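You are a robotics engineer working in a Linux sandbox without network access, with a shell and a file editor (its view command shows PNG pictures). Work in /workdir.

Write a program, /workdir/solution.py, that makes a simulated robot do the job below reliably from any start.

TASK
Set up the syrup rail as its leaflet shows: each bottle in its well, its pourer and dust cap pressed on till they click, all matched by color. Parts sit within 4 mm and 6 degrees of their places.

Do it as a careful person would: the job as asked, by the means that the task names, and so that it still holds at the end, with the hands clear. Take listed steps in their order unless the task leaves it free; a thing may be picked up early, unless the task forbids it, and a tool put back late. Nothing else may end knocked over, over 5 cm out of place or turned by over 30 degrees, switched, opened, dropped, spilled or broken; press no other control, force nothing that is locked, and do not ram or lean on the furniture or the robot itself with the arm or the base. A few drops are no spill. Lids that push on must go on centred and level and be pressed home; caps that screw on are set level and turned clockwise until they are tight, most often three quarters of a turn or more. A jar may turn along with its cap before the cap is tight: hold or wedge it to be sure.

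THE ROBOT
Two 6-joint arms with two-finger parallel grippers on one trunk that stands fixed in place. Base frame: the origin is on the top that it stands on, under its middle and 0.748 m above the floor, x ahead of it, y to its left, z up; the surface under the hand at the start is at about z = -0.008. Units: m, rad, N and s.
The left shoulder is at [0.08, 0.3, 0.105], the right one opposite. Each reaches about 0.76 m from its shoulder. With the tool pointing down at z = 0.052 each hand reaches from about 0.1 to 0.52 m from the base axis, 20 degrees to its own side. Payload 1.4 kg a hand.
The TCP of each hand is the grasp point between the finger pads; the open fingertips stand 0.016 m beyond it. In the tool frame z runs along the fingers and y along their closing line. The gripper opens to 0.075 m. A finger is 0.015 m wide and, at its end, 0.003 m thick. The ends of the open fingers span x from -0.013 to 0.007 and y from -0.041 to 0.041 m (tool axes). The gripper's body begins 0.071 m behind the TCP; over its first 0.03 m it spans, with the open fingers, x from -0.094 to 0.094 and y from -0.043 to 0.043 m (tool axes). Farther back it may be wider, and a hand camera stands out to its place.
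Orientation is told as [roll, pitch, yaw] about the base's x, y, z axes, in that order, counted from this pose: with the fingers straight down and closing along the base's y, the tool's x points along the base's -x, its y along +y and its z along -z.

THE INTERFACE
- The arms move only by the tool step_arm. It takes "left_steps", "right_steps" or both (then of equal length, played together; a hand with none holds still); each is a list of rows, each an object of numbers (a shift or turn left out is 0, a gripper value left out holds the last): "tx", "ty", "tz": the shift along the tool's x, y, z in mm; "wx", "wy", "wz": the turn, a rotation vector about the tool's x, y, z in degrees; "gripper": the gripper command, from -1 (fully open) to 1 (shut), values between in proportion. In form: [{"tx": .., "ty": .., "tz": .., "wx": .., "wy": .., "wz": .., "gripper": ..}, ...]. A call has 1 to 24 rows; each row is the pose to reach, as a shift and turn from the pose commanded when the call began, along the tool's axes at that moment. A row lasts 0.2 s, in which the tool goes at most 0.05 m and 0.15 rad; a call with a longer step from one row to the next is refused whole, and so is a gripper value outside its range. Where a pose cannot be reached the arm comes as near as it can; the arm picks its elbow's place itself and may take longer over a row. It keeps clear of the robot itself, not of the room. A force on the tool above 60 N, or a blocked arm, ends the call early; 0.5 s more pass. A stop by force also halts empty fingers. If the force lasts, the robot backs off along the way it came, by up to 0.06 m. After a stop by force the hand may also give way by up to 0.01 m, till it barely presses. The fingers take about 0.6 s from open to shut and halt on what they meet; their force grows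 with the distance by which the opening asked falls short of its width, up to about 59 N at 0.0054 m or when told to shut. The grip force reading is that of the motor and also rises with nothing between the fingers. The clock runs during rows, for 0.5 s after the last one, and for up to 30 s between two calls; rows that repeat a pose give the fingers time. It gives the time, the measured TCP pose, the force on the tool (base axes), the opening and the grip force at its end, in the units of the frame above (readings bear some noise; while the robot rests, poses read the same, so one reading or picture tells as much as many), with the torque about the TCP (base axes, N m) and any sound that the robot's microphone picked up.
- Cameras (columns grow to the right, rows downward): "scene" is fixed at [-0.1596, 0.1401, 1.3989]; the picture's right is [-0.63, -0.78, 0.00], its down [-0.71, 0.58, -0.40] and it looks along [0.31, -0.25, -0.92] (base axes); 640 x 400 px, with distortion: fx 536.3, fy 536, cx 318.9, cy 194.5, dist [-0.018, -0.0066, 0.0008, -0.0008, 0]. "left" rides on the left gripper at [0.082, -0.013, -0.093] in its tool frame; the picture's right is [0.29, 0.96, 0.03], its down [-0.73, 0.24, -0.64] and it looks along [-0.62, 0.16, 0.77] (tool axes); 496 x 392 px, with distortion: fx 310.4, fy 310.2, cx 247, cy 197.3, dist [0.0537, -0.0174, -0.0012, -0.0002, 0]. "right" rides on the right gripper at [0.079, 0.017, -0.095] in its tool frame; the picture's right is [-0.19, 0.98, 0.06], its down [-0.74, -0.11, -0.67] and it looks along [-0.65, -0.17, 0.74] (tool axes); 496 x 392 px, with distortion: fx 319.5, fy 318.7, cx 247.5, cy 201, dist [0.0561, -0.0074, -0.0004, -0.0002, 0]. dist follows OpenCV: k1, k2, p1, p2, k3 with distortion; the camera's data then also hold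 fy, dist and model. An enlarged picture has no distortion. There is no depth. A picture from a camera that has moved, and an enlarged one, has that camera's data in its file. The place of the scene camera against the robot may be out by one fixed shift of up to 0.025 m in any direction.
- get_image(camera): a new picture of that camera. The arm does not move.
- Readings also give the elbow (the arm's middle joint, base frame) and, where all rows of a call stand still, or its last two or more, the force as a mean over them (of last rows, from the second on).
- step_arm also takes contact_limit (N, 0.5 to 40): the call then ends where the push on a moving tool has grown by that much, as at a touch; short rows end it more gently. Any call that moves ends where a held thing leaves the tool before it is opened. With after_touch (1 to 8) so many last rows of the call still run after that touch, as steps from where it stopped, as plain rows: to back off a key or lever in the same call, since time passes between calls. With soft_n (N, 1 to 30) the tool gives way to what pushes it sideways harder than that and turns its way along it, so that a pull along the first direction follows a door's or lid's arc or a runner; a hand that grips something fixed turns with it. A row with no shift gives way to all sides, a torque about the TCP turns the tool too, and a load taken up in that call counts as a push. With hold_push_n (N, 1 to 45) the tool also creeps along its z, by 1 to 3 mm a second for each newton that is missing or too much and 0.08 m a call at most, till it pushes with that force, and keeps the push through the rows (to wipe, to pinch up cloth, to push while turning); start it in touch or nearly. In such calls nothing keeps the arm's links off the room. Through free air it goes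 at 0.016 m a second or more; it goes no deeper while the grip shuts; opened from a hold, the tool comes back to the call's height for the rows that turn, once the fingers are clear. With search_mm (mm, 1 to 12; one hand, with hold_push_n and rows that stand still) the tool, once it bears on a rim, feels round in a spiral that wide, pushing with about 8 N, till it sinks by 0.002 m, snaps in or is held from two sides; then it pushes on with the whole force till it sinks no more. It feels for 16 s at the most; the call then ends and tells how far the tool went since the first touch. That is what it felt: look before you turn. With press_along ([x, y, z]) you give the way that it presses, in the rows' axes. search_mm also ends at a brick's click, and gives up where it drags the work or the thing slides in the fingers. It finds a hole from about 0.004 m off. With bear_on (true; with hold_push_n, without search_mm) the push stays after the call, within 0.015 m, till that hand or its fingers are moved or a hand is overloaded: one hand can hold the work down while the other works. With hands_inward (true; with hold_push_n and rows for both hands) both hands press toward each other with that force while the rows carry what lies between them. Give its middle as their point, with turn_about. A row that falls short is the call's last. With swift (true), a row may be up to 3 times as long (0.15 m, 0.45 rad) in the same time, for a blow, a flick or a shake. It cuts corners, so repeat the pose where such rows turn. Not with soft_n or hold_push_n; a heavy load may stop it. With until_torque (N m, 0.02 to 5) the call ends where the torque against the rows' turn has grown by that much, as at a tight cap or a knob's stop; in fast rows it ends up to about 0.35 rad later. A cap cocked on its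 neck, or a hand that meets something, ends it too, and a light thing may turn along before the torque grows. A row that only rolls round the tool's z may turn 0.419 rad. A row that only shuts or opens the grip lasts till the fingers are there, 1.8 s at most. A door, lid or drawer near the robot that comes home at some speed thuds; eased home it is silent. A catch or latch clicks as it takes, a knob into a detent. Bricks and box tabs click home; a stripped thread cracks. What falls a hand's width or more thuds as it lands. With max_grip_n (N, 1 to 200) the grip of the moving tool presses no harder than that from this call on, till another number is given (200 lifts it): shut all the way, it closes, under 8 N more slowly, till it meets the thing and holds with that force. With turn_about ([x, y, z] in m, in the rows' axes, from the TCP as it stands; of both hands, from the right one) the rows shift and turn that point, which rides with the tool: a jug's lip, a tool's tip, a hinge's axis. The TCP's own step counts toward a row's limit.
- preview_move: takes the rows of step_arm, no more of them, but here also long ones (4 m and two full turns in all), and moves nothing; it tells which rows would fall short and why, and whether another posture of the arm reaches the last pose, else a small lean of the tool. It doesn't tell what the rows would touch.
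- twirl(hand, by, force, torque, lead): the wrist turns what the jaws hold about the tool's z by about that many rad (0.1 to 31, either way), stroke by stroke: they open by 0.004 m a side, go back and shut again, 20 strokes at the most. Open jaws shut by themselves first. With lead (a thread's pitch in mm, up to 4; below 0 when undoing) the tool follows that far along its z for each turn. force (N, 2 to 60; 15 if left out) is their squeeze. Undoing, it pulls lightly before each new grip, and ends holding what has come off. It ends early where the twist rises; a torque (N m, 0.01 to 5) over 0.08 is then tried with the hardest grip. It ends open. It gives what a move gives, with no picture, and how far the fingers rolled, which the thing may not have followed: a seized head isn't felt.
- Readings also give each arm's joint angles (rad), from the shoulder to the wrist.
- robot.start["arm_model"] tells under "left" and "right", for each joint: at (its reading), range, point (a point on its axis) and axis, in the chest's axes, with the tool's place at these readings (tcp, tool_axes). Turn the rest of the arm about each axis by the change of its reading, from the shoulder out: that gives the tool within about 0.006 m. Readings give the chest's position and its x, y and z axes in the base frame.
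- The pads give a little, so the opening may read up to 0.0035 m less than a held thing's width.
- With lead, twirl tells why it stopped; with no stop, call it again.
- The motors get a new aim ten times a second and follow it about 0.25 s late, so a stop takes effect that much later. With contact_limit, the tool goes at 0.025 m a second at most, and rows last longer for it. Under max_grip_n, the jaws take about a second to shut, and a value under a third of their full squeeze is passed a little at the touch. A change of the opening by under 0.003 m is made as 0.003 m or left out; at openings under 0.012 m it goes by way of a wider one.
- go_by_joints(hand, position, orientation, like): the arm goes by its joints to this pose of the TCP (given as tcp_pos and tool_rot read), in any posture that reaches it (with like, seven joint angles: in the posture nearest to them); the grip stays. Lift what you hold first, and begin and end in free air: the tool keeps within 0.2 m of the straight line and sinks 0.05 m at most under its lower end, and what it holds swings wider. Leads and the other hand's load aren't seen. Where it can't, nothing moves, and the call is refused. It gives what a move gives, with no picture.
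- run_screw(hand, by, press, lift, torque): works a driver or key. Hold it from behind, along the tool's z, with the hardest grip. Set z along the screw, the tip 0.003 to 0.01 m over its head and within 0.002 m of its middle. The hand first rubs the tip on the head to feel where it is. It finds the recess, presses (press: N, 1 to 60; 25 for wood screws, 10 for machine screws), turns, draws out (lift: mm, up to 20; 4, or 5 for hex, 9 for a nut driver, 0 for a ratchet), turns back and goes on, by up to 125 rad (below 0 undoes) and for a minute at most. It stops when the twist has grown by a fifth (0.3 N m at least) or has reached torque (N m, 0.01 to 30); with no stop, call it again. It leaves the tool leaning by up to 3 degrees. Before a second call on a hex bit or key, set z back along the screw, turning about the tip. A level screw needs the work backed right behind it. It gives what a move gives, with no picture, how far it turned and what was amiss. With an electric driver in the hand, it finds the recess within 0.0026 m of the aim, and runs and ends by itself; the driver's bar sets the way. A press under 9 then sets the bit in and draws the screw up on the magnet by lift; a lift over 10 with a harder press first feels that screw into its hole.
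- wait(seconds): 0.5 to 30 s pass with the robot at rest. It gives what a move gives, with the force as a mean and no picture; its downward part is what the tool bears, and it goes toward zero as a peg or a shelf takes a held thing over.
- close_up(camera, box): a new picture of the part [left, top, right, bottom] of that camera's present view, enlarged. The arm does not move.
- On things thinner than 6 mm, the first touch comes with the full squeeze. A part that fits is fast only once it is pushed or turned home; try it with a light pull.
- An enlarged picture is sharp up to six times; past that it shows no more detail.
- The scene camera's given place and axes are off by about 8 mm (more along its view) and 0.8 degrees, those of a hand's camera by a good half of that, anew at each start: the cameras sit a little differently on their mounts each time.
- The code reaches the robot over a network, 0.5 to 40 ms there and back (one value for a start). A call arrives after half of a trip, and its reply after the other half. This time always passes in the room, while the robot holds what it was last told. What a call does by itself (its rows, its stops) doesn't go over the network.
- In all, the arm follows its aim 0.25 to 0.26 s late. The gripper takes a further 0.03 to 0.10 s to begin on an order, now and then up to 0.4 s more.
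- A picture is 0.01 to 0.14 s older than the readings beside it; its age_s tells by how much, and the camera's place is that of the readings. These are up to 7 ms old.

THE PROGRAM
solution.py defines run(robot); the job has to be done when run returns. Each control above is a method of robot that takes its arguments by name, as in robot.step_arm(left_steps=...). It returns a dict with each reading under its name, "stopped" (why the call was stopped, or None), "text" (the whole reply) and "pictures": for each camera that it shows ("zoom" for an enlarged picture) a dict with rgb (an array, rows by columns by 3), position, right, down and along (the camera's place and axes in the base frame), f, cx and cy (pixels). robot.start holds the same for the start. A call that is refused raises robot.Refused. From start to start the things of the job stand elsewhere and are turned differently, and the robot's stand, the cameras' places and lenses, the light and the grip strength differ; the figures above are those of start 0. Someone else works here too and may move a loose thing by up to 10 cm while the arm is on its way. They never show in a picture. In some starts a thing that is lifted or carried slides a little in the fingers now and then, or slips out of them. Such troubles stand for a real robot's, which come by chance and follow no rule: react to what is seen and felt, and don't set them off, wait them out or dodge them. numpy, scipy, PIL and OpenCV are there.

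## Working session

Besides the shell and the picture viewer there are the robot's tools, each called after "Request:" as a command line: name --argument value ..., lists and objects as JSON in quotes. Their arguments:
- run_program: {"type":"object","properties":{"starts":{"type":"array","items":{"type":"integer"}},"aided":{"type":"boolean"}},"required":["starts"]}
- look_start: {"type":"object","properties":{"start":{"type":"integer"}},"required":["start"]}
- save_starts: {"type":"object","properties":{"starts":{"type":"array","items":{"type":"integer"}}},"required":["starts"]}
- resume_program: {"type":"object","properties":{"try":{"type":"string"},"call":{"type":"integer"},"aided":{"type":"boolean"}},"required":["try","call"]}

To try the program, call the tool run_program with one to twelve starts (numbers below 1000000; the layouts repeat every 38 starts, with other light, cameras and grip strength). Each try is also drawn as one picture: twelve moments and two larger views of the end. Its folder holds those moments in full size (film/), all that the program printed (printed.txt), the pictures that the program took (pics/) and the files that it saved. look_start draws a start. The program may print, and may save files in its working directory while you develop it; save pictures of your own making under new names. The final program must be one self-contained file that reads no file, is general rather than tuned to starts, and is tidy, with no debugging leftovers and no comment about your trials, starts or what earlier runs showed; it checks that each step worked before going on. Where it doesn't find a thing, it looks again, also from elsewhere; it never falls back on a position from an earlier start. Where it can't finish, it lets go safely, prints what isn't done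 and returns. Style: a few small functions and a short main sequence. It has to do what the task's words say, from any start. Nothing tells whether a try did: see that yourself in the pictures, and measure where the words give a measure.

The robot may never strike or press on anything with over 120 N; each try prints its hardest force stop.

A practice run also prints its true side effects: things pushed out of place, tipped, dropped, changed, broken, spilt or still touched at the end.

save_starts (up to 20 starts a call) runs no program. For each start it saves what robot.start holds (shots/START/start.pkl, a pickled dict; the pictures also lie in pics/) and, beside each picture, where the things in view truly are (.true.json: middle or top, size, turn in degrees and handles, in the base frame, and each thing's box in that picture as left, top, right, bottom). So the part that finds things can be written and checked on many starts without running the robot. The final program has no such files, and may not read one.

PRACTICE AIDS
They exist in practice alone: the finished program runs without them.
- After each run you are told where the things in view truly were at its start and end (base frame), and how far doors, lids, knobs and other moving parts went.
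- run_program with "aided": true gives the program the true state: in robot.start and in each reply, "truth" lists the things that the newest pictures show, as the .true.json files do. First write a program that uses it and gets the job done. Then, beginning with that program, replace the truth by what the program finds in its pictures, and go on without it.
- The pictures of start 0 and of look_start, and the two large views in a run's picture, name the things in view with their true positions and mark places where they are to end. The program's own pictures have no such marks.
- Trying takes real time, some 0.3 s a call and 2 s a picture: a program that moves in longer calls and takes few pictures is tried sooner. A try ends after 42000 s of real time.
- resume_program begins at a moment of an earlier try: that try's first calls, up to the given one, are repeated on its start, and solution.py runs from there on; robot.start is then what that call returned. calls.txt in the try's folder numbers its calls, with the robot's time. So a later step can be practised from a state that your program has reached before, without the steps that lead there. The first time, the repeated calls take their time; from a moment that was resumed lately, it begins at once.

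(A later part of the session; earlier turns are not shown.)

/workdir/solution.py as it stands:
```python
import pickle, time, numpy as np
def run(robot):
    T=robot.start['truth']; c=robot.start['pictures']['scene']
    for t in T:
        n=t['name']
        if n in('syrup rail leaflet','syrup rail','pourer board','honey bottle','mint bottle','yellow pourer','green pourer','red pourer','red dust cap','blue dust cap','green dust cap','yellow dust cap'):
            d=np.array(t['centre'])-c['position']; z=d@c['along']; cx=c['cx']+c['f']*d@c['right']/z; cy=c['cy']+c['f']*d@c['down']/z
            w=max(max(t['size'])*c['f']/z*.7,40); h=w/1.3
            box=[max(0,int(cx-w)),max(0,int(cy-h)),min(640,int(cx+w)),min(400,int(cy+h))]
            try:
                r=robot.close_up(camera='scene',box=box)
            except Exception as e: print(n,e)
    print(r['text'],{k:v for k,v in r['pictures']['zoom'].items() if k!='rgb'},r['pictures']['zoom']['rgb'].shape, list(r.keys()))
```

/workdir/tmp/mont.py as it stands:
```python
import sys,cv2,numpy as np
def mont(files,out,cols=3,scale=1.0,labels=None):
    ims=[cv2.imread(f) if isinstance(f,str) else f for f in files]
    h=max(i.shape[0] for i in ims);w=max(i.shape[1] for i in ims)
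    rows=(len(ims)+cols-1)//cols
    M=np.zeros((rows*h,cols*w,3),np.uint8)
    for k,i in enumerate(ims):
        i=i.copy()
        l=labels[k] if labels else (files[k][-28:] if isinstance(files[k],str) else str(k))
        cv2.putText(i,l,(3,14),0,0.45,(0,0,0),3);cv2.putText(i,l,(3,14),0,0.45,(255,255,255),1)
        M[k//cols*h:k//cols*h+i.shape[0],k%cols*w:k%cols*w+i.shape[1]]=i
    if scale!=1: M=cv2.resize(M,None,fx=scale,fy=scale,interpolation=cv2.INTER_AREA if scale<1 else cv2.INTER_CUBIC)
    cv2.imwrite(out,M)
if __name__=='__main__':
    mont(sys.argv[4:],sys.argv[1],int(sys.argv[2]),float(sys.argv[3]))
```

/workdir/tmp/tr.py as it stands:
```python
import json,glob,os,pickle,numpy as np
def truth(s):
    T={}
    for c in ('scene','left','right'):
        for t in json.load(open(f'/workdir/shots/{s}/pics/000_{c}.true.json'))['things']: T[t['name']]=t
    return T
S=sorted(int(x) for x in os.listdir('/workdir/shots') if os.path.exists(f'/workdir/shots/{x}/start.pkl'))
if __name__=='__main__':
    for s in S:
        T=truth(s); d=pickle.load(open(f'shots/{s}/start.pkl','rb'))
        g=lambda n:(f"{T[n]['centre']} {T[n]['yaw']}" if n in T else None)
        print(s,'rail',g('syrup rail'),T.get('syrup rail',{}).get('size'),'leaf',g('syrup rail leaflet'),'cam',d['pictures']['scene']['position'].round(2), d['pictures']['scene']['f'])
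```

View /workdir/tmp/a.png

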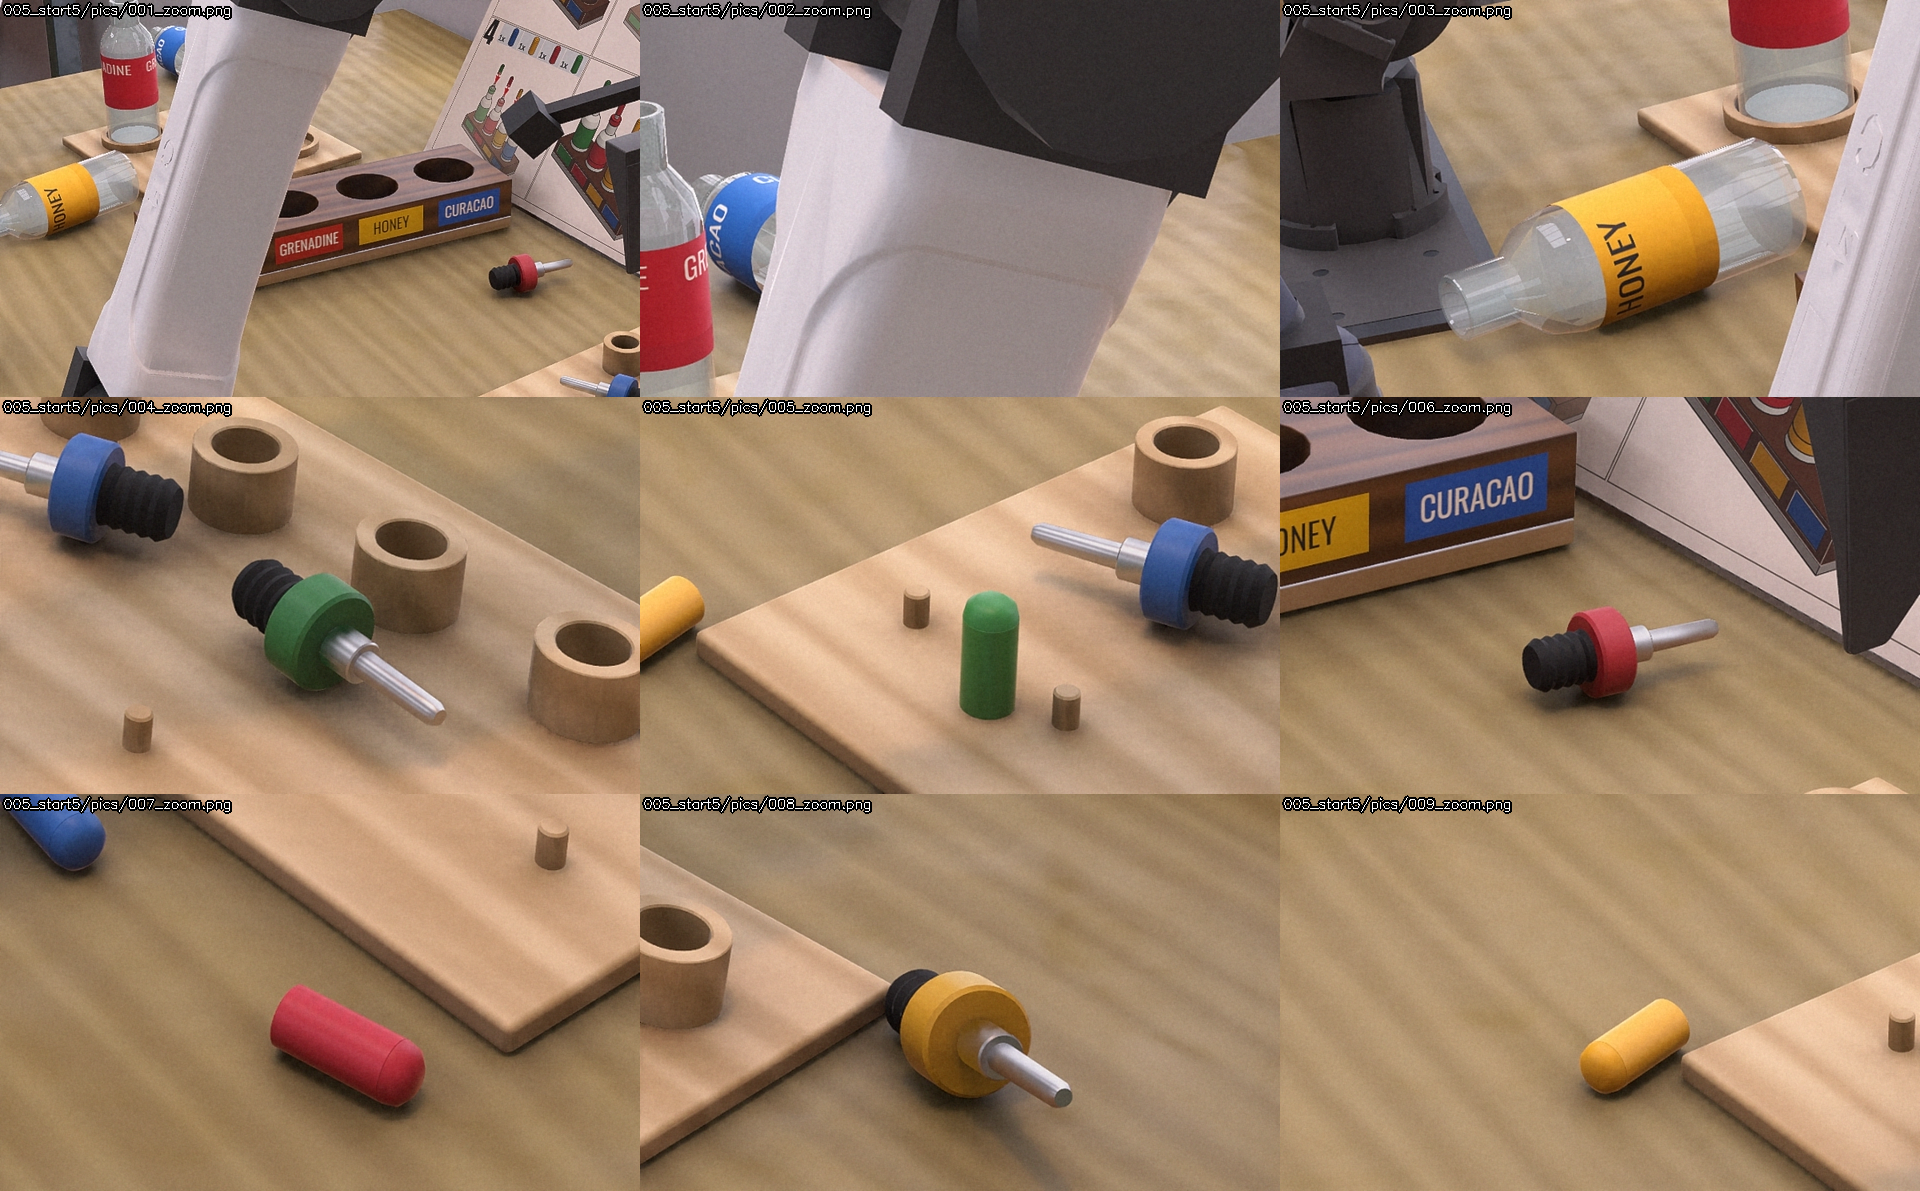

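View /workdir/tmp/b.png

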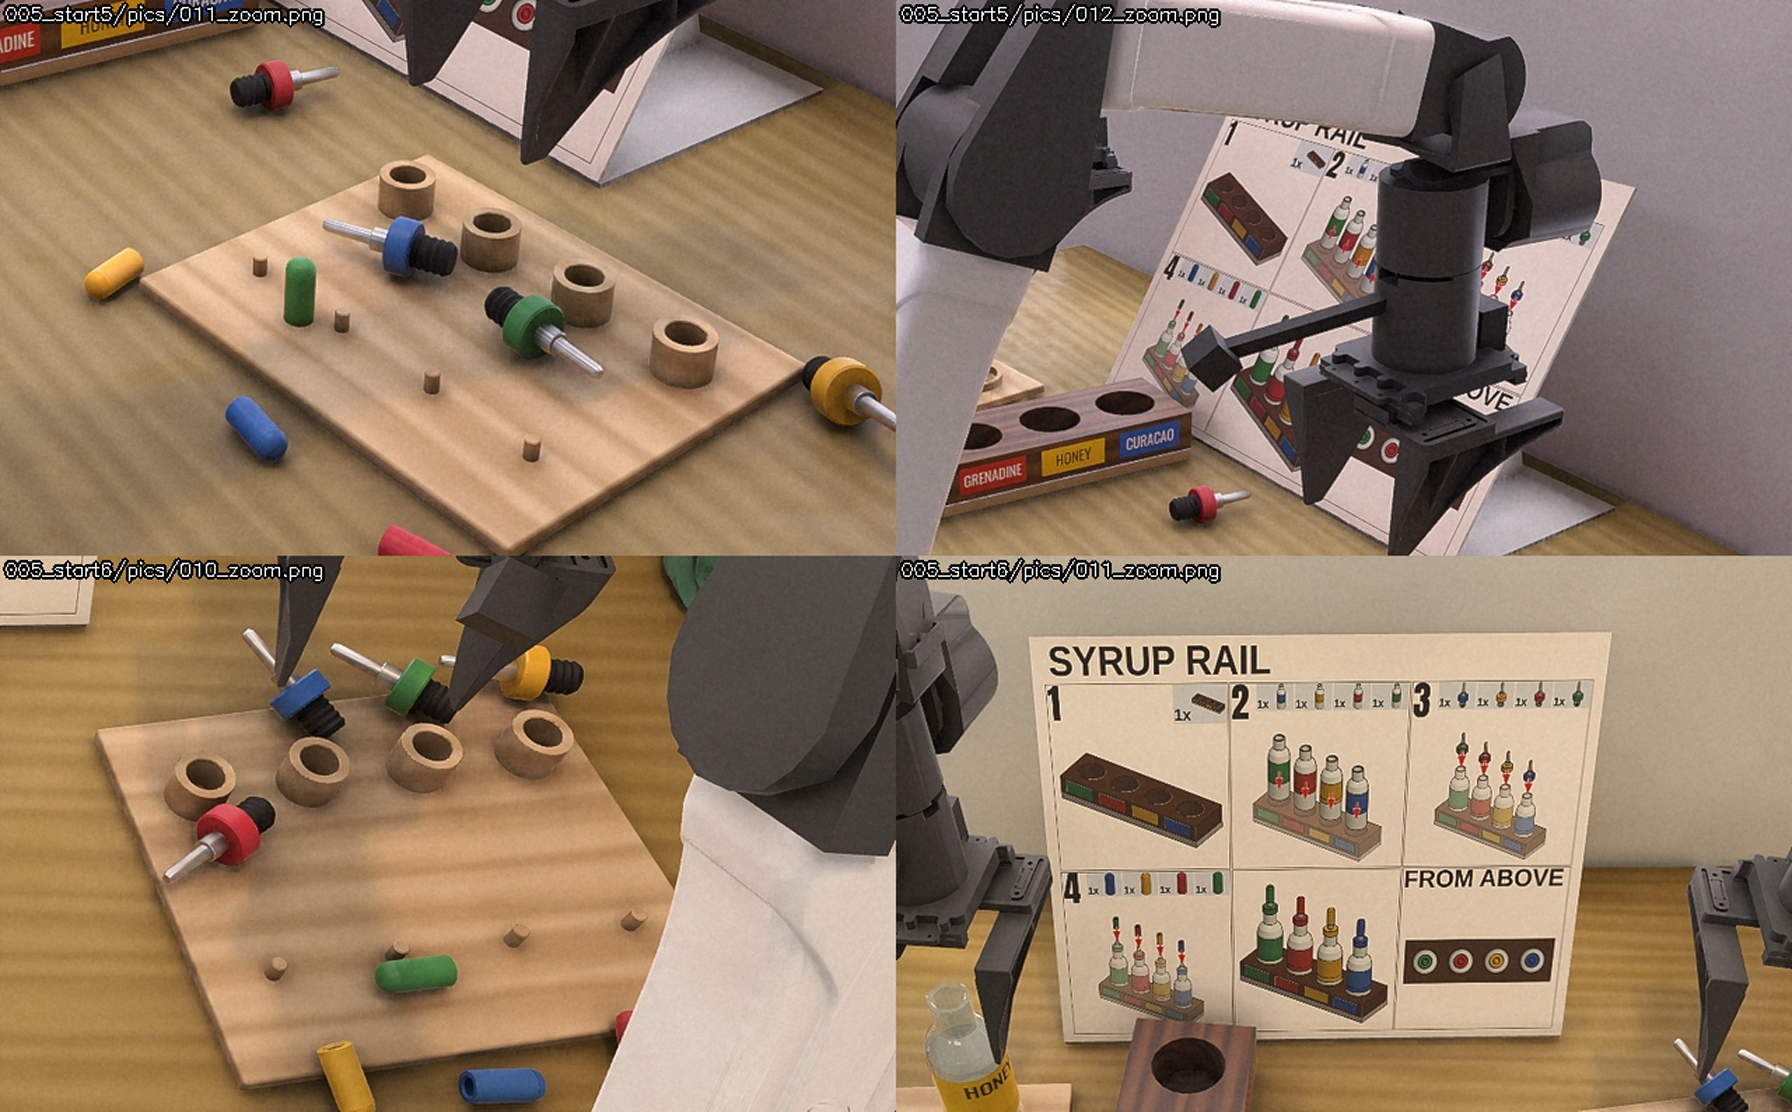

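```bash
cd /workdir; mkdir -p src; cat > src/kin.py <<'E'
import numpy as np
import cv2
from scipy.spatial.transform import Rotation as Rot

UP = np.array([0.0, 0.0, 1.0])
SIDE = {"left": 1.0, "right": -1.0}
DOWN_POSE = np.diag([-1.0, 1.0, -1.0])
UPPER, FORE, FORE_BEND, WRIST = 0.264, 0.25224, 0.24017, 0.074
TCP_OFFSET = np.array([0.0440, 0.0, 0.1662])
Q_LOW = np.array([-2.583, -1.535, 0.035, -1.535, 0.035, -2.059])
Q_HIGH = np.array([3.019, 2.059, 3.054, 1.535, 3.106, 2.059])


def unit(v):
    v = np.asarray(v, float)
    return v / np.maximum(np.linalg.norm(v, axis=-1, keepdims=True), 1e-12)


def pose(R, p):
    T = np.zeros(np.broadcast_shapes(np.shape(R)[:-2], np.shape(p)[:-1]) + (4, 4))
    T[..., :3, :3], T[..., :3, 3], T[..., 3, 3] = R, p, 1.0
    return T


def chain(hand, q):
    """Tool pose, joint points and joint axes for (batches of) six joint angles."""
    q = np.asarray(q, float)
    side = SIDE[hand]
    a = [q[..., i, None] for i in range(6)]
    out = np.cos(a[0]) * [1, 0, 0] - side * np.sin(a[0]) * [0, 1, 0]
    normal = np.cross(UP, out)
    lean = lambda t: np.sin(t) * out + np.cos(t) * UP
    base = np.array([0.06, 0.3 * side, 0.105]) + 0 * out
    shoulder = base + 0.02 * out
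    elbow = shoulder + UPPER * lean(a[1])
    wrist = elbow + FORE * lean(a[1] + a[2] - FORE_BEND)
    link = lean(a[1] + a[2] + a[3])
    centre = wrist + WRIST * link
    x0 = np.cross(normal, link)
    z = np.sin(a[4]) * link - side * np.cos(a[4]) * normal
    x = np.cos(a[5]) * x0 - side * np.sin(a[5]) * np.cross(z, x0)
    R = np.stack([x, np.cross(z, x), z], -1)
    points = np.stack([base, shoulder, elbow, wrist, centre, centre], -2)
    axes = np.stack([-side * UP + 0 * out, normal, normal, normal, -side * x0, -side * z], -2)
    return pose(R, centre + R @ TCP_OFFSET), points, axes


def inverse(hand, T):
    """Joint angles for (batches of) tool poses, and their margin to the limits (below 0: out of reach)."""
    side = SIDE[hand]
    x, z = T[..., :3, 0], T[..., :3, 2]
    centre = T[..., :3, 3] - T[..., :3, :3] @ TCP_OFFSET - [0.06, 0.3 * side, 0.105]
    out = unit(centre * [1, 1, 0])
    normal = np.cross(UP, out)
    dot = lambda u, v: (u * v).sum(-1)
    link = unit(z - dot(z, normal)[..., None] * normal)
    wrist = centre - WRIST * link - 0.02 * out
    far = np.linalg.norm(wrist, axis=-1)
    bend = np.arccos(np.clip((far ** 2 - UPPER ** 2 - FORE ** 2) / (2 * UPPER * FORE), -1, 1))
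    q2 = np.arctan2(dot(wrist, out), wrist[..., 2]) - np.arctan2(FORE * np.sin(bend), UPPER + FORE * np.cos(bend))
    q3 = bend + FORE_BEND
    q4 = (np.arctan2(dot(link, out), link[..., 2]) - q2 - q3 + np.pi) % (2 * np.pi) - np.pi
    x0 = np.cross(normal, link)
    q = np.stack([-side * np.arctan2(out[..., 1], out[..., 0]), q2, q3, q4,
                  np.arccos(np.clip(-side * dot(z, normal), -1, 1)),
                  np.arctan2(-side * dot(x, np.cross(z, x0)), dot(x, x0))], -1)
    return q, np.minimum(np.minimum(q - Q_LOW, Q_HIGH - q).min(-1), 0.5 * (bend - 0.2))


def read_pose(r, hand):
    return pose(Rot.from_euler("xyz", r[hand + "_tool_rot"]).as_matrix() @ DOWN_POSE, r[hand + "_tcp_pos"])


def read_joints(r, hand):
    return np.delete(np.array(r[hand + "_joint angles"], float), 2)
E
cat > tmp/t3.py <<'E'
import sys; sys.path[:0]=['tmp','src']
from tr import *
from kin import *
np.set_printoptions(precision=4,suppress=True,linewidth=200)
E=[];F=[]
for s in S:
    d=pickle.load(open(f'shots/{s}/start.pkl','rb'))
    for h in SIDE:
        m=d['arm_model'][h]; q=np.delete(m['at'],2)
        T,P,A=chain(h,q)
        Tr=read_pose(d,h); qi,mg=inverse(h,Tr)
        c=d['pictures'][h]; C=pose(np.array([c['right'],c['down'],c['along']]).T,c['position']); X=np.linalg.inv(Tr)@C
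        E.append(np.r_[(T[:3,3]-m['tcp']-[0,0,.105])*1e3,abs(T[:3,:3].T-m['tool_axes']).max(),abs(A-np.delete(m['axis'],2,0)).max(),qi-read_joints(d,h),qi-q])
        if s<10: print(s,h,Tr[:3,3],d[h+'_tool_rot'],X[:3,3],X[:3,2],c['f'],c['rgb'].shape)
        F.append(np.r_[X[:3,3],X[:3,2],c['f']])
print(np.mean(E,0));print(np.std(E,0));print(np.min(F,0),np.max(F,0))
E
python3 tmp/t3.py
```

```text
0 left [0.3974 0.294  0.1182] [-0.011, 0.003, 0.002] [ 0.0817 -0.0129 -0.0927] [-0.6215  0.161   0.7667] 310.4 (392, 496, 3)
0 right [ 0.3869 -0.2207  0.1249] [0.01, 0.014, 0.007] [ 0.0776  0.0164 -0.0942] [-0.6458 -0.1718  0.744 ] 319.5 (392, 496, 3)
1 left [0.3971 0.2934 0.1177] [-0.014, 0.005, 0.004] [ 0.0839 -0.0109 -0.0952] [-0.5964  0.1921  0.7794] 317.3 (392, 496, 3)
1 right [ 0.0855 -0.6385  0.1236] [-0.002, 0.002, -0.012] [ 0.0841  0.0135 -0.0951] [-0.6169 -0.1487  0.773 ] 299.5 (392, 496, 3)
2 left [0.3976 0.2938 0.1208] [-0.012, 0.003, 0.002] [ 0.0782 -0.0148 -0.0935] [-0.6737  0.1974  0.7122] 296.8 (392, 496, 3)
2 right [ 0.3971 -0.2948  0.1263] [0.01, 0.007, -0.003] [ 0.0721  0.0206 -0.0893] [-0.64   -0.1923  0.7439] 309.6 (392, 496, 3)
3 left [0.3972 0.2934 0.1242] [-0.012, 0.005, 0.004] [ 0.0755 -0.0199 -0.0914] [-0.6075  0.06    0.792 ] 265.9 (392, 496, 3)
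3 right [ 0.3973 -0.294   0.1247] [0.011, 0.012, -0.003] [ 0.0831  0.0193 -0.095 ] [-0.6101 -0.1763  0.7724] 327.9 (392, 496, 3)
4 left [0.3976 0.2942 0.13  ] [-0.011, 0.0, 0.003] [ 0.0759 -0.0146 -0.0917] [-0.6212  0.1595  0.7672] 304.1 (392, 496, 3)
4 right [ 0.3947 -0.2936  0.129 ] [0.012, 0.01, -0.002] [ 0.0763  0.0214 -0.0905] [-0.7064 -0.1318  0.6955] 316.2 (392, 496, 3)
5 left [0.3884 0.2202 0.1303] [-0.012, 0.007, -0.003] [ 0.0756 -0.0166 -0.0944] [-0.6965  0.178   0.6952] 314.1 (392, 496, 3)
5 right [ 0.3966 -0.294   0.125 ] [0.012, 0.005, -0.005] [ 0.0791  0.0114 -0.0951] [-0.7089 -0.0773  0.7012] 274.8 (392, 496, 3)
6 left [0.3875 0.2208 0.1212] [-0.009, 0.005, -0.005] [ 0.0768 -0.021  -0.0958] [-0.6459  0.14    0.7505] 283.5 (392, 496, 3)
6 right [ 0.3979 -0.294   0.1247] [0.012, 0.012, 0.0] [ 0.0842  0.0159 -0.0934] [-0.6774 -0.1486  0.7204] 307.0 (392, 496, 3)
7 left [0.3966 0.2936 0.1072] [-0.011, 0.005, 0.0] [ 0.086  -0.013  -0.0946] [-0.6266  0.164   0.7618] 317.8 (392, 496, 3)
7 right [ 0.1578 -0.538   0.131 ] [0.004, 0.016, -0.009] [ 0.0799  0.0174 -0.0951] [-0.5911 -0.1468  0.7932] 294.3 (392, 496, 3)
8 left [0.3978 0.2941 0.117 ] [-0.012, 0.003, 0.004] [ 0.0804 -0.0151 -0.0961] [-0.6547  0.1709  0.7363] 282.9 (392, 496, 3)
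8 right [ 0.1581 -0.5383  0.1249] [0.007, 0.016, -0.01] [ 0.0874  0.0139 -0.0953] [-0.5744 -0.1559  0.8037] 295.0 (392, 496, 3)
9 left [0.3973 0.2937 0.1178] [-0.012, 0.003, 0.002] [ 0.0776 -0.0116 -0.0949] [-0.6842  0.1904  0.704 ] 263.6 (392, 496, 3)
9 right [ 0.3969 -0.294   0.1248] [0.012, 0.014, -0.005] [ 0.0764  0.0118 -0.091 ] [-0.5732 -0.1535  0.8049] 298.7 (392, 496, 3)
[-0.0031  0.008   0.0616  0.0001  0.0001  0.0002 -0.0002  0.0005 -0.0005 -0.     -0.0001  0.0001 -0.0002  0.0004 -0.0004  0.0002  0.    ]
[0.0325 0.0347 0.0308 0.     0.     0.0007 0.001  0.0011 0.001  0.0006 0.0008 0.0004 0.0007 0.001  0.0009 0.0006 0.0006]
[  0.0721  -0.0224  -0.0961  -0.7109  -0.1923   0.6922 255.3   ] [  0.0874   0.0226  -0.0893  -0.5732   0.1974   0.8065 340.9   ]
```

```bash
cd /workdir; cat > src/exp1.py <<'E'
import pickle, time, os
def rot_reading(T): return Rot.from_matrix(T[:3,:3]@DOWN_POSE).as_euler('xyz').tolist()
class Arm:
    def __init__(s,robot,hand):
        s.robot,s.hand=robot,hand
        s.cmd=read_pose(robot.start,hand); s.cmd[2,3]=0.15
        c=robot.start['pictures'][hand]
        s.X=np.linalg.inv(read_pose(robot.start,hand))@pose(np.array([c['right'],c['down'],c['along']]).T,c['position'])
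        s.r=robot.go_by_joints(hand=hand,position=s.cmd[:3,3].tolist(),orientation=rot_reading(s.cmd))
        print(s.r['text'], s.r.get('pictures',{}).keys(), s.cmd[:3,3])
    def rows(s,Ts,**kw):
        for i in range(0,len(Ts),24):
            D=np.linalg.inv(s.cmd)@Ts[i:i+24]
            rows=[dict(zip(('tx','ty','tz','wx','wy','wz'),map(float,np.r_[d[:3,3]*1e3,Rot.from_matrix(d[:3,:3]).as_rotvec(degrees=True)]))) for d in D]
            t=time.time()
            s.r=s.robot.step_arm(**{s.hand+'_steps':rows},**kw)
            s.cmd=Ts[i:i+24][-1]
            print('step',len(rows),'%.1fs'%(time.time()-t),s.r['time_s'],s.r['stopped'],list(s.r.get('pictures',{})))
    def goto(s,T):
        q0=inverse(s.hand,s.cmd)[0]; q1=inverse(s.hand,T)[0]
        n=int(abs(q1-q0).sum()/0.16)+3
        while True:
            u=np.linspace(0,1,n+1)[:,None]; u=(u+u*u*(3-2*u))/2
            Ts=chain(s.hand,q0+(q1-q0)*u)[0]; D=np.linalg.inv(Ts[:-1])@Ts[1:]
            if np.linalg.norm(D[:,:3,3],axis=1).max()<.045 and Rot.from_matrix(D[:,:3,:3]).magnitude().max()<.14: break
            n+=2
        s.rows(Ts[1:])
PTS=np.array([[0,.04,.016],[0,-.04,.016],[.1,0,-.093],[.09,0,-.07],[-.09,0,-.07]])
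def safe(hand,q):
    T=chain(hand,q)[0]; P=np.einsum('...ij,kj->...ki',T[...,:3,:3],PTS)+T[...,None,:3,3]
    return (P[...,2]>np.where(P[...,1]>0.08,0.19,0.09)).all() and ((P[...,0]<0.44)|(P[...,2]>.32)|(P[...,1]<-0.2)).all() and (P[...,0]>0.15).all() and (P[...,0]<0.6).all() and (P[...,1]*SIDE[hand]>-0.15).all() and (abs(P[...,1])<0.45).all()
def run(robot):
    np.set_printoptions(precision=3,suppress=True,linewidth=200)
    print(os.getcwd(),os.path.exists('/workdir/src'),os.cpu_count())
    A={h:Arm(robot,h) for h in SIDE}
    rng=np.random.default_rng(1)
    T={t['name']:np.array(t['centre']) for t in robot.start['truth']}
    park=np.array([-0.6,-0.2,1.3,1.2,1.57,0])
    for h in SIDE: A[h].goto(chain(h,park*[0,1,1,1,1,1])[0]); A[h].goto(chain(h,park)[0])
    log=[]
    for h,N in(('right',45),):
        a=A[h]; k=0
        while k<N:
            q=rng.uniform([-.3,-1,.5,-.5,.5,-2],[1.3,1.2,2.8,1.5,2.6,2]); Tt=chain(h,q)[0]; C=Tt@a.X
            d=T['syrup rail leaflet']+[-.08,0,-.05]-C[:3,3]; dc=C[:3,:3].T@d
            if dc[2]<0 or abs(dc[0]/dc[2])>.25 or abs(dc[1]/dc[2]+.3)>.12: continue
            if not safe(h,np.linspace(inverse(h,a.cmd)[0],q,20)[4 if k==0 else 0:]) and k>0 or not safe(h,q): continue
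            a.goto(Tt); k+=1
            r=robot.wait(seconds=0.5)
            t=time.time(); p=robot.close_up(camera=h,box=[60,0,436,230]); t=time.time()-t
            log.append(dict(hand=h,q=q,r0=a.r,r=r,pic=p['pictures']['zoom']))
            print('%.1fs'%t,q,read_joints(a.r,h)-q,read_joints(r,h)-q,(read_pose(r,h)[:3,3]-Tt[:3,3])*1e3,r[h+'_force'])
    print(a.r['text']);print(p['text'])
    pickle.dump((robot.start,log),open('log.pkl','wb'))
E
cat src/kin.py src/exp1.py > solution.py
```

```text
(no output)
```

Request:
run_program --starts '[2]' --aided true

```text
start 2: the program ran to its end; ended at 324 s after 163 calls; force stops 0; side effects: none; picture: runs/006_start2/film.png
truly, at the start (base frame, m): syrup rail middle [0.301, 0.08, 0.022], turned -68.0 degrees; mint bottle middle [0.37, 0.301, 0.067], turned -156.0 degrees; grenadine bottle middle [0.177, 0.413, 0.075], turned 61.0 degrees; honey bottle middle [0.323, 0.399, 0.075], turned 127.0 degrees; curacao bottle middle [0.195, 0.338, 0.075], turned 78.0 degrees; green pourer middle [0.343, -0.294, 0.021], turned 2.0 degrees; green dust cap middle [0.279, -0.209, 0.014], turned -21.0 degrees; red pourer middle [0.384, -0.2, 0.041], turned -131.0 degrees; red dust cap middle [0.261, -0.395, 0.01], turned -29.0 degrees; yellow pourer middle [0.483, -0.293, 0.013], turned -147.0 degrees; yellow dust cap middle [0.296, -0.153, 0.014], turned -163.0 degrees; blue pourer middle [0.365, -0.165, 0.042], turned 52.0 degrees; blue dust cap middle [0.245, -0.267, 0.014], turned -79.0 degrees; pourer board middle [0.324, -0.257, 0.013], turned -84.0 degrees; syrup bottle board middle [0.259, 0.369, 0.007], turned -110.0 degrees; syrup rail leaflet middle [0.565, 0.109, 0.13], turned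 -85.0 degrees
truly, at the end (base frame, m): syrup rail middle [0.301, 0.08, 0.022], turned -68.0 degrees; mint bottle middle [0.37, 0.301, 0.067], turned -156.0 degrees; grenadine bottle middle [0.177, 0.413, 0.075], turned 61.0 degrees; honey bottle middle [0.323, 0.399, 0.075], turned 127.0 degrees; curacao bottle middle [0.195, 0.338, 0.075], turned 78.0 degrees; green pourer middle [0.343, -0.294, 0.021], turned 2.0 degrees; green dust cap middle [0.279, -0.209, 0.014], turned -21.0 degrees; red pourer middle [0.384, -0.2, 0.041], turned -131.0 degrees; red dust cap middle [0.261, -0.395, 0.01], turned -29.0 degrees; yellow pourer middle [0.483, -0.293, 0.013], turned -147.0 degrees; yellow dust cap middle [0.296, -0.153, 0.014], turned -163.0 degrees; blue pourer middle [0.365, -0.165, 0.042], turned 52.0 degrees; blue dust cap middle [0.245, -0.267, 0.014], turned -79.0 degrees; pourer board middle [0.324, -0.257, 0.013], turned -84.0 degrees; syrup bottle board middle [0.259, 0.369, 0.007], turned -110.0 degrees; syrup rail leaflet middle [0.565, 0.109, 0.13], turned -85.0 degrees

step 13 2.3s 274.8 None []
0.5s [ 0.722 -0.061  1.155  1.331  1.657 -1.336] [-0.01  -0.018  0.028 -0.027 -0.02  -0.013] [-0.01  -0.018  0.028 -0.024 -0.013 -0.011] [ 1.119 -0.669 -0.607] [-0.5, -2.1, -4.1]
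step 23 3.2s 280.9 None []
0.5s [ 1.155 -0.177  1.755  0.994  2.127 -0.037] [-0.007  0.016 -0.015  0.02  -0.019 -0.021] [-0.005  0.016 -0.013  0.017 -0.015 -0.008] [-0.246  0.508 -2.516] [1.7, 2.7, 1.7]
step 14 2.3s 285.3 None []
0.6s [ 1.281 -0.103  1.921  0.657  2.266 -1.053] [-0.009 -0.012 -0.017  0.025 -0.022  0.027] [-0.005 -0.012 -0.012  0.015 -0.016  0.009] [-0.408 -0.938  4.539] [0.5, -0.2, 1.8]
step 24 3.6s 291.6 None []
step 22 3.4s 296.6 None []
0.4s [ 0.534 -0.395  2.721 -0.401  1.142  1.907] [ 0.004  0.016 -0.017  0.026  0.015 -0.024] [ 0.     0.016 -0.014  0.017  0.008 -0.006] [ 2.695  0.946 -3.065] [1.8, 1.9, 0.1]
step 21 3.0s 302.4 None []
0.4s [ 0.761  0.02   2.148 -0.132  1.626  0.862] [-0.005 -0.018  0.025 -0.022 -0.01   0.012] [-0.005 -0.018  0.025 -0.02  -0.01   0.009] [-2.247 -2.977  1.352] [-1.4, -3.2, -1.8]
step 24 3.3s 308.8 None []
step 18 2.6s 312.9 None []
0.5s [-0.265 -0.264  2.107  1.111  0.591 -1.888] [ 0.005  0.014  0.017 -0.017  0.023  0.017] [ 0.003  0.014  0.017 -0.013  0.018  0.003] [-0.901 -1.329 -9.997] [1.0, 0.2, -1.6]
step 17 2.5s 317.9 None []
0.6s [ 0.38  -0.622  1.713  1.144  1.407 -1.818] [-0.001  0.006  0.018 -0.017 -0.014 -0.002] [-0.001  0.006  0.018 -0.017 -0.007 -0.002] [ 3.332  2.935 -5.183] [0.6, -0.6, -1.3]
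step 17 2.6s 322.9 None []
0.5s [ 0.737 -0.5    1.798  1.144  1.719 -0.392] [-0.011 -0.01  -0.013 -0.017 -0.021 -0.027] [-0.011 -0.01  -0.013 -0.017 -0.017 -0.011] [2.413 2.173 7.567] [1.8, -0.3, 1.9]
time_s: 322.9
left_tcp_pos: [0.3165, 0.472, 0.331]
left_tool_rot: [-0.001, -0.824, 0.586]
left_force: [1.6, 0.1, 3.7]
left_ft_torque: [0.0, 0.01, -0.03]
left_width: 0.075
left_finger_force: 0.1
left_joint angles: [-0.593, -0.194, 0.0, 1.304, 1.208, 1.564, -0.005]
left_elbow: [0.0353, 0.2828, 0.364]
right_tcp_pos: [0.2635, -0.1712, 0.2616]
right_tool_rot: [-0.454, -0.612, 1.241]
right_force: [0.7, -1.2, 0.7]
right_ft_torque: [0.02, -0.03, 0.06]
right_width: 0.075
right_finger_force: 0.1
right_joint angles: [0.726, -0.51, 0.0, 1.785, 1.127, 1.698, -0.419]
right_elbow: [-0.021, -0.3719, 0.3359]
right joints allow a turn about the tool's z of: [2.793, -1.745]
chest position: [-0.0, -0.0002, 0.105]
chest axes: [[1.0, 0.0, 0.0], [0.0, 1.0, 0.0], [0.0, 0.0, 1.0]]
1.34 times; it has an f, cx and cy of its own
```

```bash
cd /workdir; ls runs/006_start2; du -sh runs/006_start2; df -h . | tail -1; head -60 runs/006_start2/printed.txt | cut -c1-200 | grep -v '^chest\|elbow\|width\|finger'; python3 tmp/mont.py tmp/a.png 4 .7 $(ls runs/006_start2/pics/*zoom*.png | head -12)
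```

```text
calls.txt
film
film.png
log.pkl
pics
printed.txt
solution.py
46M	runs/006_start2
/dev/vda        252G  1.6G   80G   2% /
/workdir/runs/006_start2 True 2
time_s: 0.8
left_tcp_pos: [0.4016, 0.2935, 0.1505]
left_tool_rot: [-0.012, -0.031, 0.002]
left_force: [-2.7, 0.3, -1.7]
left_ft_torque: [0.02, -0.04, -0.02]
left_joint angles: [0.01, 0.431, 0.0, 1.192, 1.487, 1.559, 0.012]
right_tcp_pos: [0.3971, -0.2946, 0.1263]
right_tool_rot: [0.01, 0.007, -0.003]
right_force: [0.6, -0.1, -0.7]
right_ft_torque: [0.0, 0.0, -0.03]
right_joint angles: [0.009, 0.435, 0.0, 1.29, 1.424, 1.56, 0.012]
time_s: 1.6
left_tcp_pos: [0.3961, 0.2939, 0.1515]
left_tool_rot: [-0.012, -0.009, 0.001]
left_force: [-4.5, 0.4, -2.2]
left_ft_torque: [0.02, -0.03, 0.04]
left_joint angles: [0.01, 0.431, 0.0, 1.19, 1.511, 1.559, 0.012]
right_tcp_pos: [0.4005, -0.2945, 0.1482]
right_tool_rot: [0.01, -0.018, -0.004]
right_force: [-2.9, 0.8, -1.5]
right_ft_torque: [0.02, -0.06, -0.02]
right_joint angles: [0.009, 0.438, 0.0, 1.192, 1.494, 1.56, 0.012]
step 10 1.7s 4.3 None []
step 6 1.1s 6.0 None []
step 10 1.8s 8.5 None []
step 6 1.1s 10.2 None []
step 24 3.3s 15.6 None []
step 12 2.0s 18.5 None []
0.5s [ 0.705 -0.234  2.365 -0.225  1.471  1.363] [-0.005  0.011 -0.016  0.026  0.013 -0.012] [-0.005  0.011 -0.014  0.019  0.013 -0.007] [ 4.521 -1.249 -2.411] [1.5, 0.7, 0.9]
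step 23 3.3s 24.6 None []
0.4s [ 0.764 -0.667  2.24   0.662  1.637 -0.321] [-0.003  0.007  0.017 -0.018 -0.012  0.024] [-0.003  0.007  0.015 -0.009 -0.012  0.012] [-0.821  1.74  -6.938] [1.1, -0.2, -1.8]
step 24 3.4s 31.0 None []
step 2 0.9s 31.9 None []
0.5s [ 0.178  0.187  1.495  1.113  0.676 -0.53 ] [ 0.004 -0.019  0.022 -0.013  0.027  0.008] [ 0.004 -0.014  0.016 -0.006  0.019  0.005] [-1.81  -1.536 -1.918] [-4.3, -0.3, -2.1]
step 21 2.9s 37.7 None []
0.5s [ 0.848 -0.083  1.67   0.98   1.734 -1.115] [-0.005  0.017 -0.014  0.02  -0.02   0.015] [-0.005  0.015 -0.012  0.018 -0.011  0.008] [-0.491 -0.278 -3.465] [2.0, 1.7, 2.1]
step 24 3.4s 44.1 None []
step 2 0.9s 45.1 None []
0.4s [0.92  0.021 1.092 1.057 1.586 1.701] [-0.005 -0.011  0.023 -0.015  0.013 -0.02 ] [-0.005 -0.011  0.016 -0.015  0.013 -0.012] [ 3.674 -3.001  0.547] [-1.3, -3.1, -3.8]
step 24 3.4s 51.5 None []
step 8 1.5s 53.6 None []
0.4s [ 1.134  0.177  1.686  0.674  2.11  -1.209] [-0.005 -0.016 -0.014  0.019 -0.021  0.026] [-0.005 -0.016 -0.014  0.015 -0.021  0.01 ] [-0.8   -1.201  7.493] [1.1, 0.6, 1.3]
step 24 3.4s 60.1 None []
```

View /workdir/tmp/a.png

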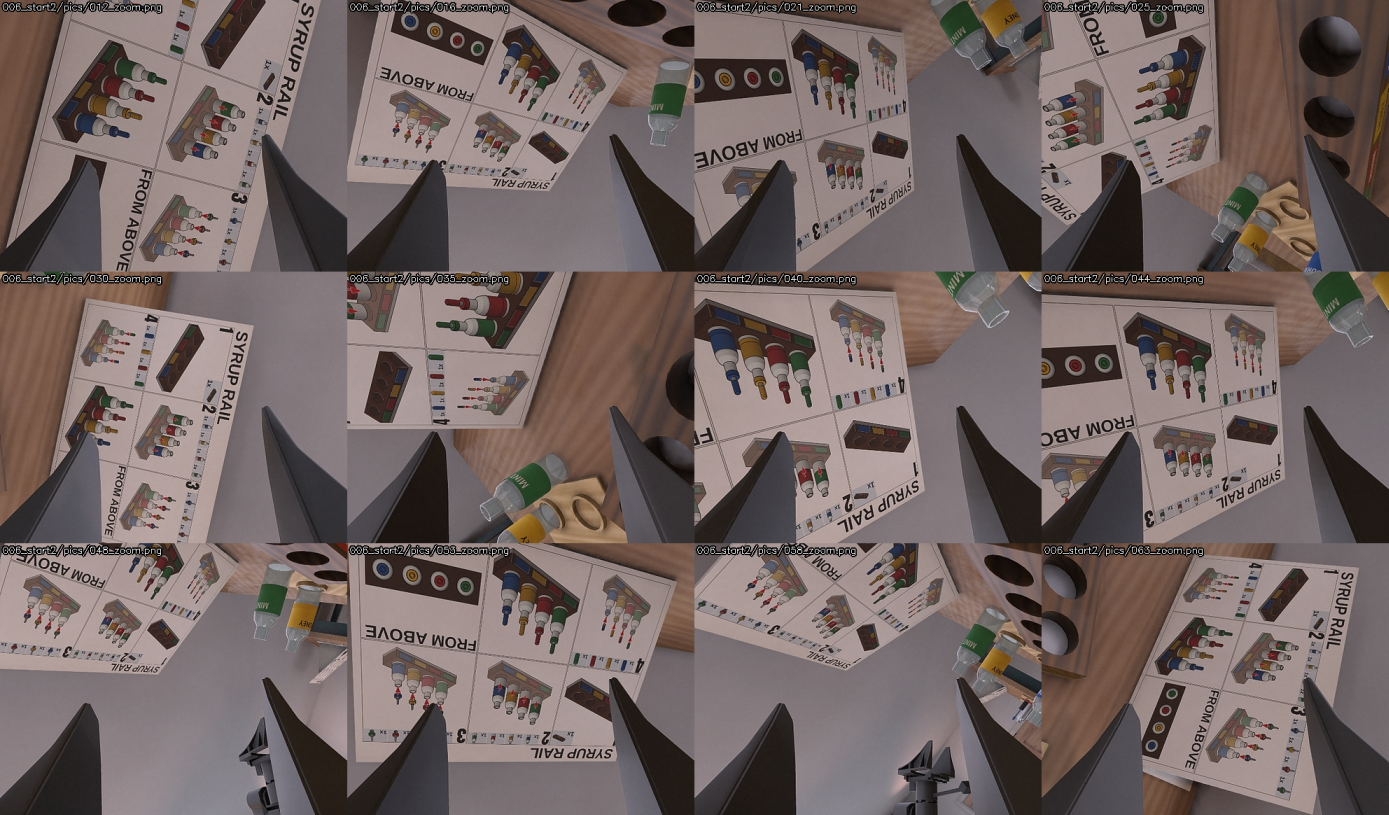

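```bash
cd /workdir; cat > tmp/cal1.py <<'E'
import sys,pickle; sys.path[:0]=['tmp','src']
from kin import *
start,log=pickle.load(open(sys.argv[1]+'/log.pkl','rb'))
t=[t for t in start['truth'] if 'leaflet' in t['name']][0]
yaw=np.radians(t['yaw']); ex=np.array([np.cos(yaw),np.sin(yaw),0]); back=np.cross(UP,ex)
lean=np.radians(30); ey=-(np.cos(lean)*UP+np.sin(lean)*back)
o=np.array(t['centre'])-back*0.018
def Pm(c):
    K=np.array([[c['f'],0,c['cx']],[0,c['f'],c['cy']],[0,0,1]]);R=np.array([c['right'],c['down'],c['along']]);return K@R,c['position']
sift=cv2.SIFT_create(3000,contrastThreshold=0.02); res=0.0007
F=[]
for l in log:
    KR,p=Pm(l['pic']); H=KR@np.c_[ex*res,ey*res,o-ex*res*400-ey*res*300-p]
    g=cv2.warpPerspective(cv2.cvtColor(l['pic']['rgb'],cv2.COLOR_RGB2GRAY),H,(800,600),flags=cv2.WARP_INVERSE_MAP|cv2.INTER_CUBIC)
    k,d=sift.detectAndCompute(g,None); xy=np.array([a.pt for a in k])
    F.append((xy,d,cv2.perspectiveTransform(xy[None],H)[0],g,H))
bf=cv2.BFMatcher()
def match(i,j):
    m=[a for a,b in bf.knnMatch(F[i][1],F[j][1],k=2) if a.distance<.75*b.distance]
    I=np.array([[a.queryIdx,a.trainIdx] for a in m])
    if len(I)<12: return np.zeros((0,2),int)
    H,inl=cv2.findHomography(F[i][0][I[:,0]],F[j][0][I[:,1]],cv2.RANSAC,1.0)
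    return I[inl[:,0]>0] if inl.sum()>15 else np.zeros((0,2),int)
ref=int(np.argmax([len(f[0]) for f in F])); 
M=[]
for i in range(len(log)):
    I=match(i,ref); M.append((F[i][2][I[:,0]],F[ref][0][I[:,1]]))
print(ref,[len(m[0]) for m in M])
pickle.dump((M,o,ex,ey,res),open(sys.argv[1]+'/M.pkl','wb'))
from mont import mont
mont([cv2.cvtColor(F[i][3],cv2.COLOR_GRAY2BGR) for i in [ref,1,2,3,4,5]],'tmp/a.png',3,.5)
E
python3 tmp/cal1.py runs/006_start2
cat > tmp/cal2.py <<'E'
import sys,pickle; sys.path[:0]=['tmp','src']
from kin import *
from scipy.optimize import least_squares
np.set_printoptions(precision=3,suppress=True,linewidth=200)
start,log=pickle.load(open(sys.argv[1]+'/log.pkl','rb'))
M,o,ex,ey,res=pickle.load(open(sys.argv[1]+'/M.pkl','rb'))
def pts(h,xy):
    u=(xy-[400,300])*res
    w=1+u@h[:2]; return np.c_[(u[:,0]*(1+h[2])+h[3]*u[:,1])/w,u[:,1]/w,0*w]
ok=[i for i in range(len(log)) if len(M[i][0])>40]
def solve(h,full=False):
    R=[];Ts=[]
    for i in ok:
        c=log[i]['pic'];K=np.array([[c['f'],0,c['cx']],[0,c['f'],c['cy']],[0,0,1]])
        P=pts(h,M[i][1]); _,rv,tv=cv2.solvePnP(P,M[i][0],K,None,flags=cv2.SOLVEPNP_IPPE); rv,tv=cv2.solvePnPRefineLM(P,M[i][0],K,None,rv,tv,(3,50,1e-12))
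        R.append((cv2.projectPoints(P,rv,tv,K,None)[0][:,0]-M[i][0]).ravel()); Ts.append(np.linalg.inv(pose(cv2.Rodrigues(rv)[0],tv[:,0])))
    return (np.array(Ts) if full else np.concatenate(R))
r=least_squares(solve,np.zeros(4)+1e-3,diff_step=1e-2); print(r.x,r.fun.std())
Ts=solve(r.x,True)
W=pose(np.c_[ex,ey,np.cross(ex,ey)],o)
pickle.dump([dict(C=W@T,hand=log[i]['hand'],qc=log[i]['q'],r=log[i]['r'],cam={k:v for k,v in log[i]['pic'].items() if k!='rgb'},P=pts(r.x,M[i][1])@W[:3,:3].T+o,uv=M[i][0]) for T,i in zip(Ts,ok)],open(sys.argv[1]+'/C.pkl','wb'))
E
python3 tmp/cal2.py runs/006_start2
cat > tmp/cal3.py <<'E'
import sys,pickle; sys.path[:0]=['tmp','src']
from kin import *
from scipy.optimize import least_squares
np.set_printoptions(precision=2,suppress=True,linewidth=200)
D=pickle.load(open(sys.argv[1]+'/C.pkl','rb')); h=sys.argv[2]; D=[d for d in D if d['hand']==h]
def E(v): return pose(Rot.from_rotvec(v[3:]).as_matrix(),v[:3])
C=np.array([d['C'] for d in D]); Cr=np.array([pose(np.array([c['right'],c['down'],c['along']]).T,c['position']) for c in [d['cam'] for d in D]])
Tr=np.array([read_pose(d['r'],h) for d in D]); X=np.linalg.inv(Tr)@Cr
print('X spread',X[:,:3,3].std(0)*1e3,np.degrees(Rot.from_matrix(X[0,:3,:3].T@X[:,:3,:3]).as_rotvec().std(0)))
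X=pose(Rot.from_matrix(X[:,:3,:3]).mean().as_matrix(),X[:,:3,3].mean(0))
q=inverse(h,Cr@np.linalg.inv(X))[0]; qc=np.array([d['qc'] for d in D])
def grav(q,m=(0.,1.2,1.0,.4,.4,.6)):
    T,P,A=chain(h,q); com=[P[:,0],(P[:,1]+P[:,2])/2,(P[:,2]+P[:,3])/2,P[:,4]-0.03*A[:,4]*-SIDE[h],P[:,4]+.03*T[:,:3,2],P[:,4]+.08*T[:,:3,2]+.02*T[:,:3,0]]
    return np.stack([sum((np.cross(com[k]-P[:,j],-9.81*m[k]*UP)*A[:,j]).sum(-1) for k in range(j,6)) for j in range(6)],1)
G=grav(q); print(G.min(0),G.max(0))
def fit(name,feats,show=False):
    def f(x):
        dq=sum(x[13+6*k:19+6*k]*F for k,F in enumerate(feats))
        Cm=chain(h,q+dq)[0]@X@E(x[7:13]); Cs=C.copy(); c0=np.array([.55,.1,.13]); Cs[:,:3,3]=(Cs[:,:3,3]-c0)*(1+x[6]); Cs=E(x[:6])@Cs; Cs[:,:3,3]+=c0
        return np.r_[np.c_[(Cs[:,:3,3]-Cm[:,:3,3])*1e3,Rot.from_matrix(Cs[:,:3,:3]@Cm[:,:3,:3].transpose(0,2,1)).as_rotvec()*300].ravel(),x[7:]*5]
    r=least_squares(f,np.zeros(13+6*len(feats)),loss='soft_l1'); e=r.fun[:6*len(D)].reshape(-1,6)*[1,1,1,.191,.191,.191]
    print(name,'rms',e.std(0),'W',r.x[:3]*1e3,np.degrees(r.x[3:6]),'s',r.x[6].round(3),'X',r.x[7:10]*1e3,np.degrees(r.x[10:13]));print(np.degrees(r.x[13:].reshape(-1,6)))
    return e
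one=np.ones_like(q)
fit('none',[]);fit('off',[one]);fit('off+g',[one,G]);fit('off+g+err',[one,G,(qc-q)*57.3]);fit('off+g+sg',[one,G,np.tanh(G/.05)]);fit('off+g+q',[one,G,q-q.mean(0)]);fit('off+g+sgn',[one,G,np.sign(qc-q)])
E
python3 tmp/cal3.py runs/006_start2 right
```

```text
4 [231, 251, 154, 137, 3000, 66, 158, 236, 188, 323, 107, 344, 115, 165, 189, 187, 200, 220, 112, 156, 147, 175, 134, 218, 97, 257, 190, 198, 134, 127, 145, 209, 193, 162, 151, 208, 78, 198, 316, 161, 72, 133, 105, 160, 291]
[ 0.136  0.09   0.015 -0.011] 0.15366447263099922
X spread [0.15 0.16 0.15] [0.05 0.06 0.04]
[ 0.   -0.74  4.15  0.23 -0.35 -0.11] [0.   8.27 6.06 1.53 0.5  0.11]
none rms [2.48 5.4  6.53 0.61 1.83 0.77] W [10.86 15.08 -1.8 ] [-3.2   1.25 -0.92] s -0.004 X [-3.07  0.    3.15] [-0.69  1.53 -0.98]
[]
off rms [0.78 0.76 0.47 0.26 0.16 0.11] W [19.07 33.45 18.07] [-0.24  0.28  0.07] s 0.012 X [ 0.19 -2.24  0.3 ] [-0.01  0.67 -0.97]
[[-1.54 -0.04  0.05 -3.34 -3.9  -1.17]]
off+g rms [0.69 0.52 0.45 0.19 0.13 0.12] W [-6.93 62.29 12.67] [-0.5   0.55  3.37] s 0.015 X [ 0.32 -2.62 -0.03] [ 0.04  0.72 -0.9 ]
[[ 1.84 -0.26 -0.21 -3.72 -3.82 -1.15]
 [-0.    0.07  0.1   0.29  0.51  0.93]]
off+g+err rms [0.59 0.57 0.41 0.15 0.13 0.08] W [ 1.73 52.09 12.13] [-0.53  0.66  2.24] s 0.014 X [ 0.26 -2.33 -0.4 ] [ 0.06  0.69 -0.91]
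[[ 0.71 -0.19 -0.05 -3.68 -3.86 -1.13]
 [-0.    0.07  0.07  0.27  0.55  0.62]
 [-0.33 -0.04 -0.05 -0.07 -0.1  -0.08]]
off+g+sg rms [0.64 0.41 0.46 0.16 0.12 0.12] W [-0.6  55.69 11.94] [-0.5   0.56  2.57] s 0.015 X [ 0.3  -2.74  0.14] [ 0.05  0.71 -0.9 ]
[[ 1.07 -0.44  0.18 -2.01 -3.79 -1.14]
 [-0.    0.06  0.03  0.35  0.21 -0.37]
 [-0.    0.22  0.18 -1.9   0.09  0.12]]
off+g+q rms [0.65 0.57 0.42 0.19 0.12 0.1 ] W [18.57 32.52 10.7 ] [-0.61  0.72  0.03] s 0.013 X [ 0.22 -2.42  0.2 ] [ 0.06  0.74 -0.92]
[[-1.55 -0.11 -0.32 -3.57 -3.86 -1.18]
 [ 0.    0.05  0.14  0.17  1.21  2.43]
 [-0.17  0.04 -0.14 -0.1   0.12  0.11]]
off+g+sgn rms [0.56 0.61 0.42 0.16 0.13 0.09] W [ 5.35 48.38 12.04] [-0.54  0.67  1.8 ] s 0.015 X [ 0.26 -2.3  -0.58] [ 0.07  0.7  -0.91]
[[ 0.26 -0.15 -0.1  -3.65 -3.87 -1.14]
 [-0.    0.07  0.07  0.27  0.72  0.63]
 [-0.12 -0.03 -0.03 -0.07 -0.04 -0.03]]
```

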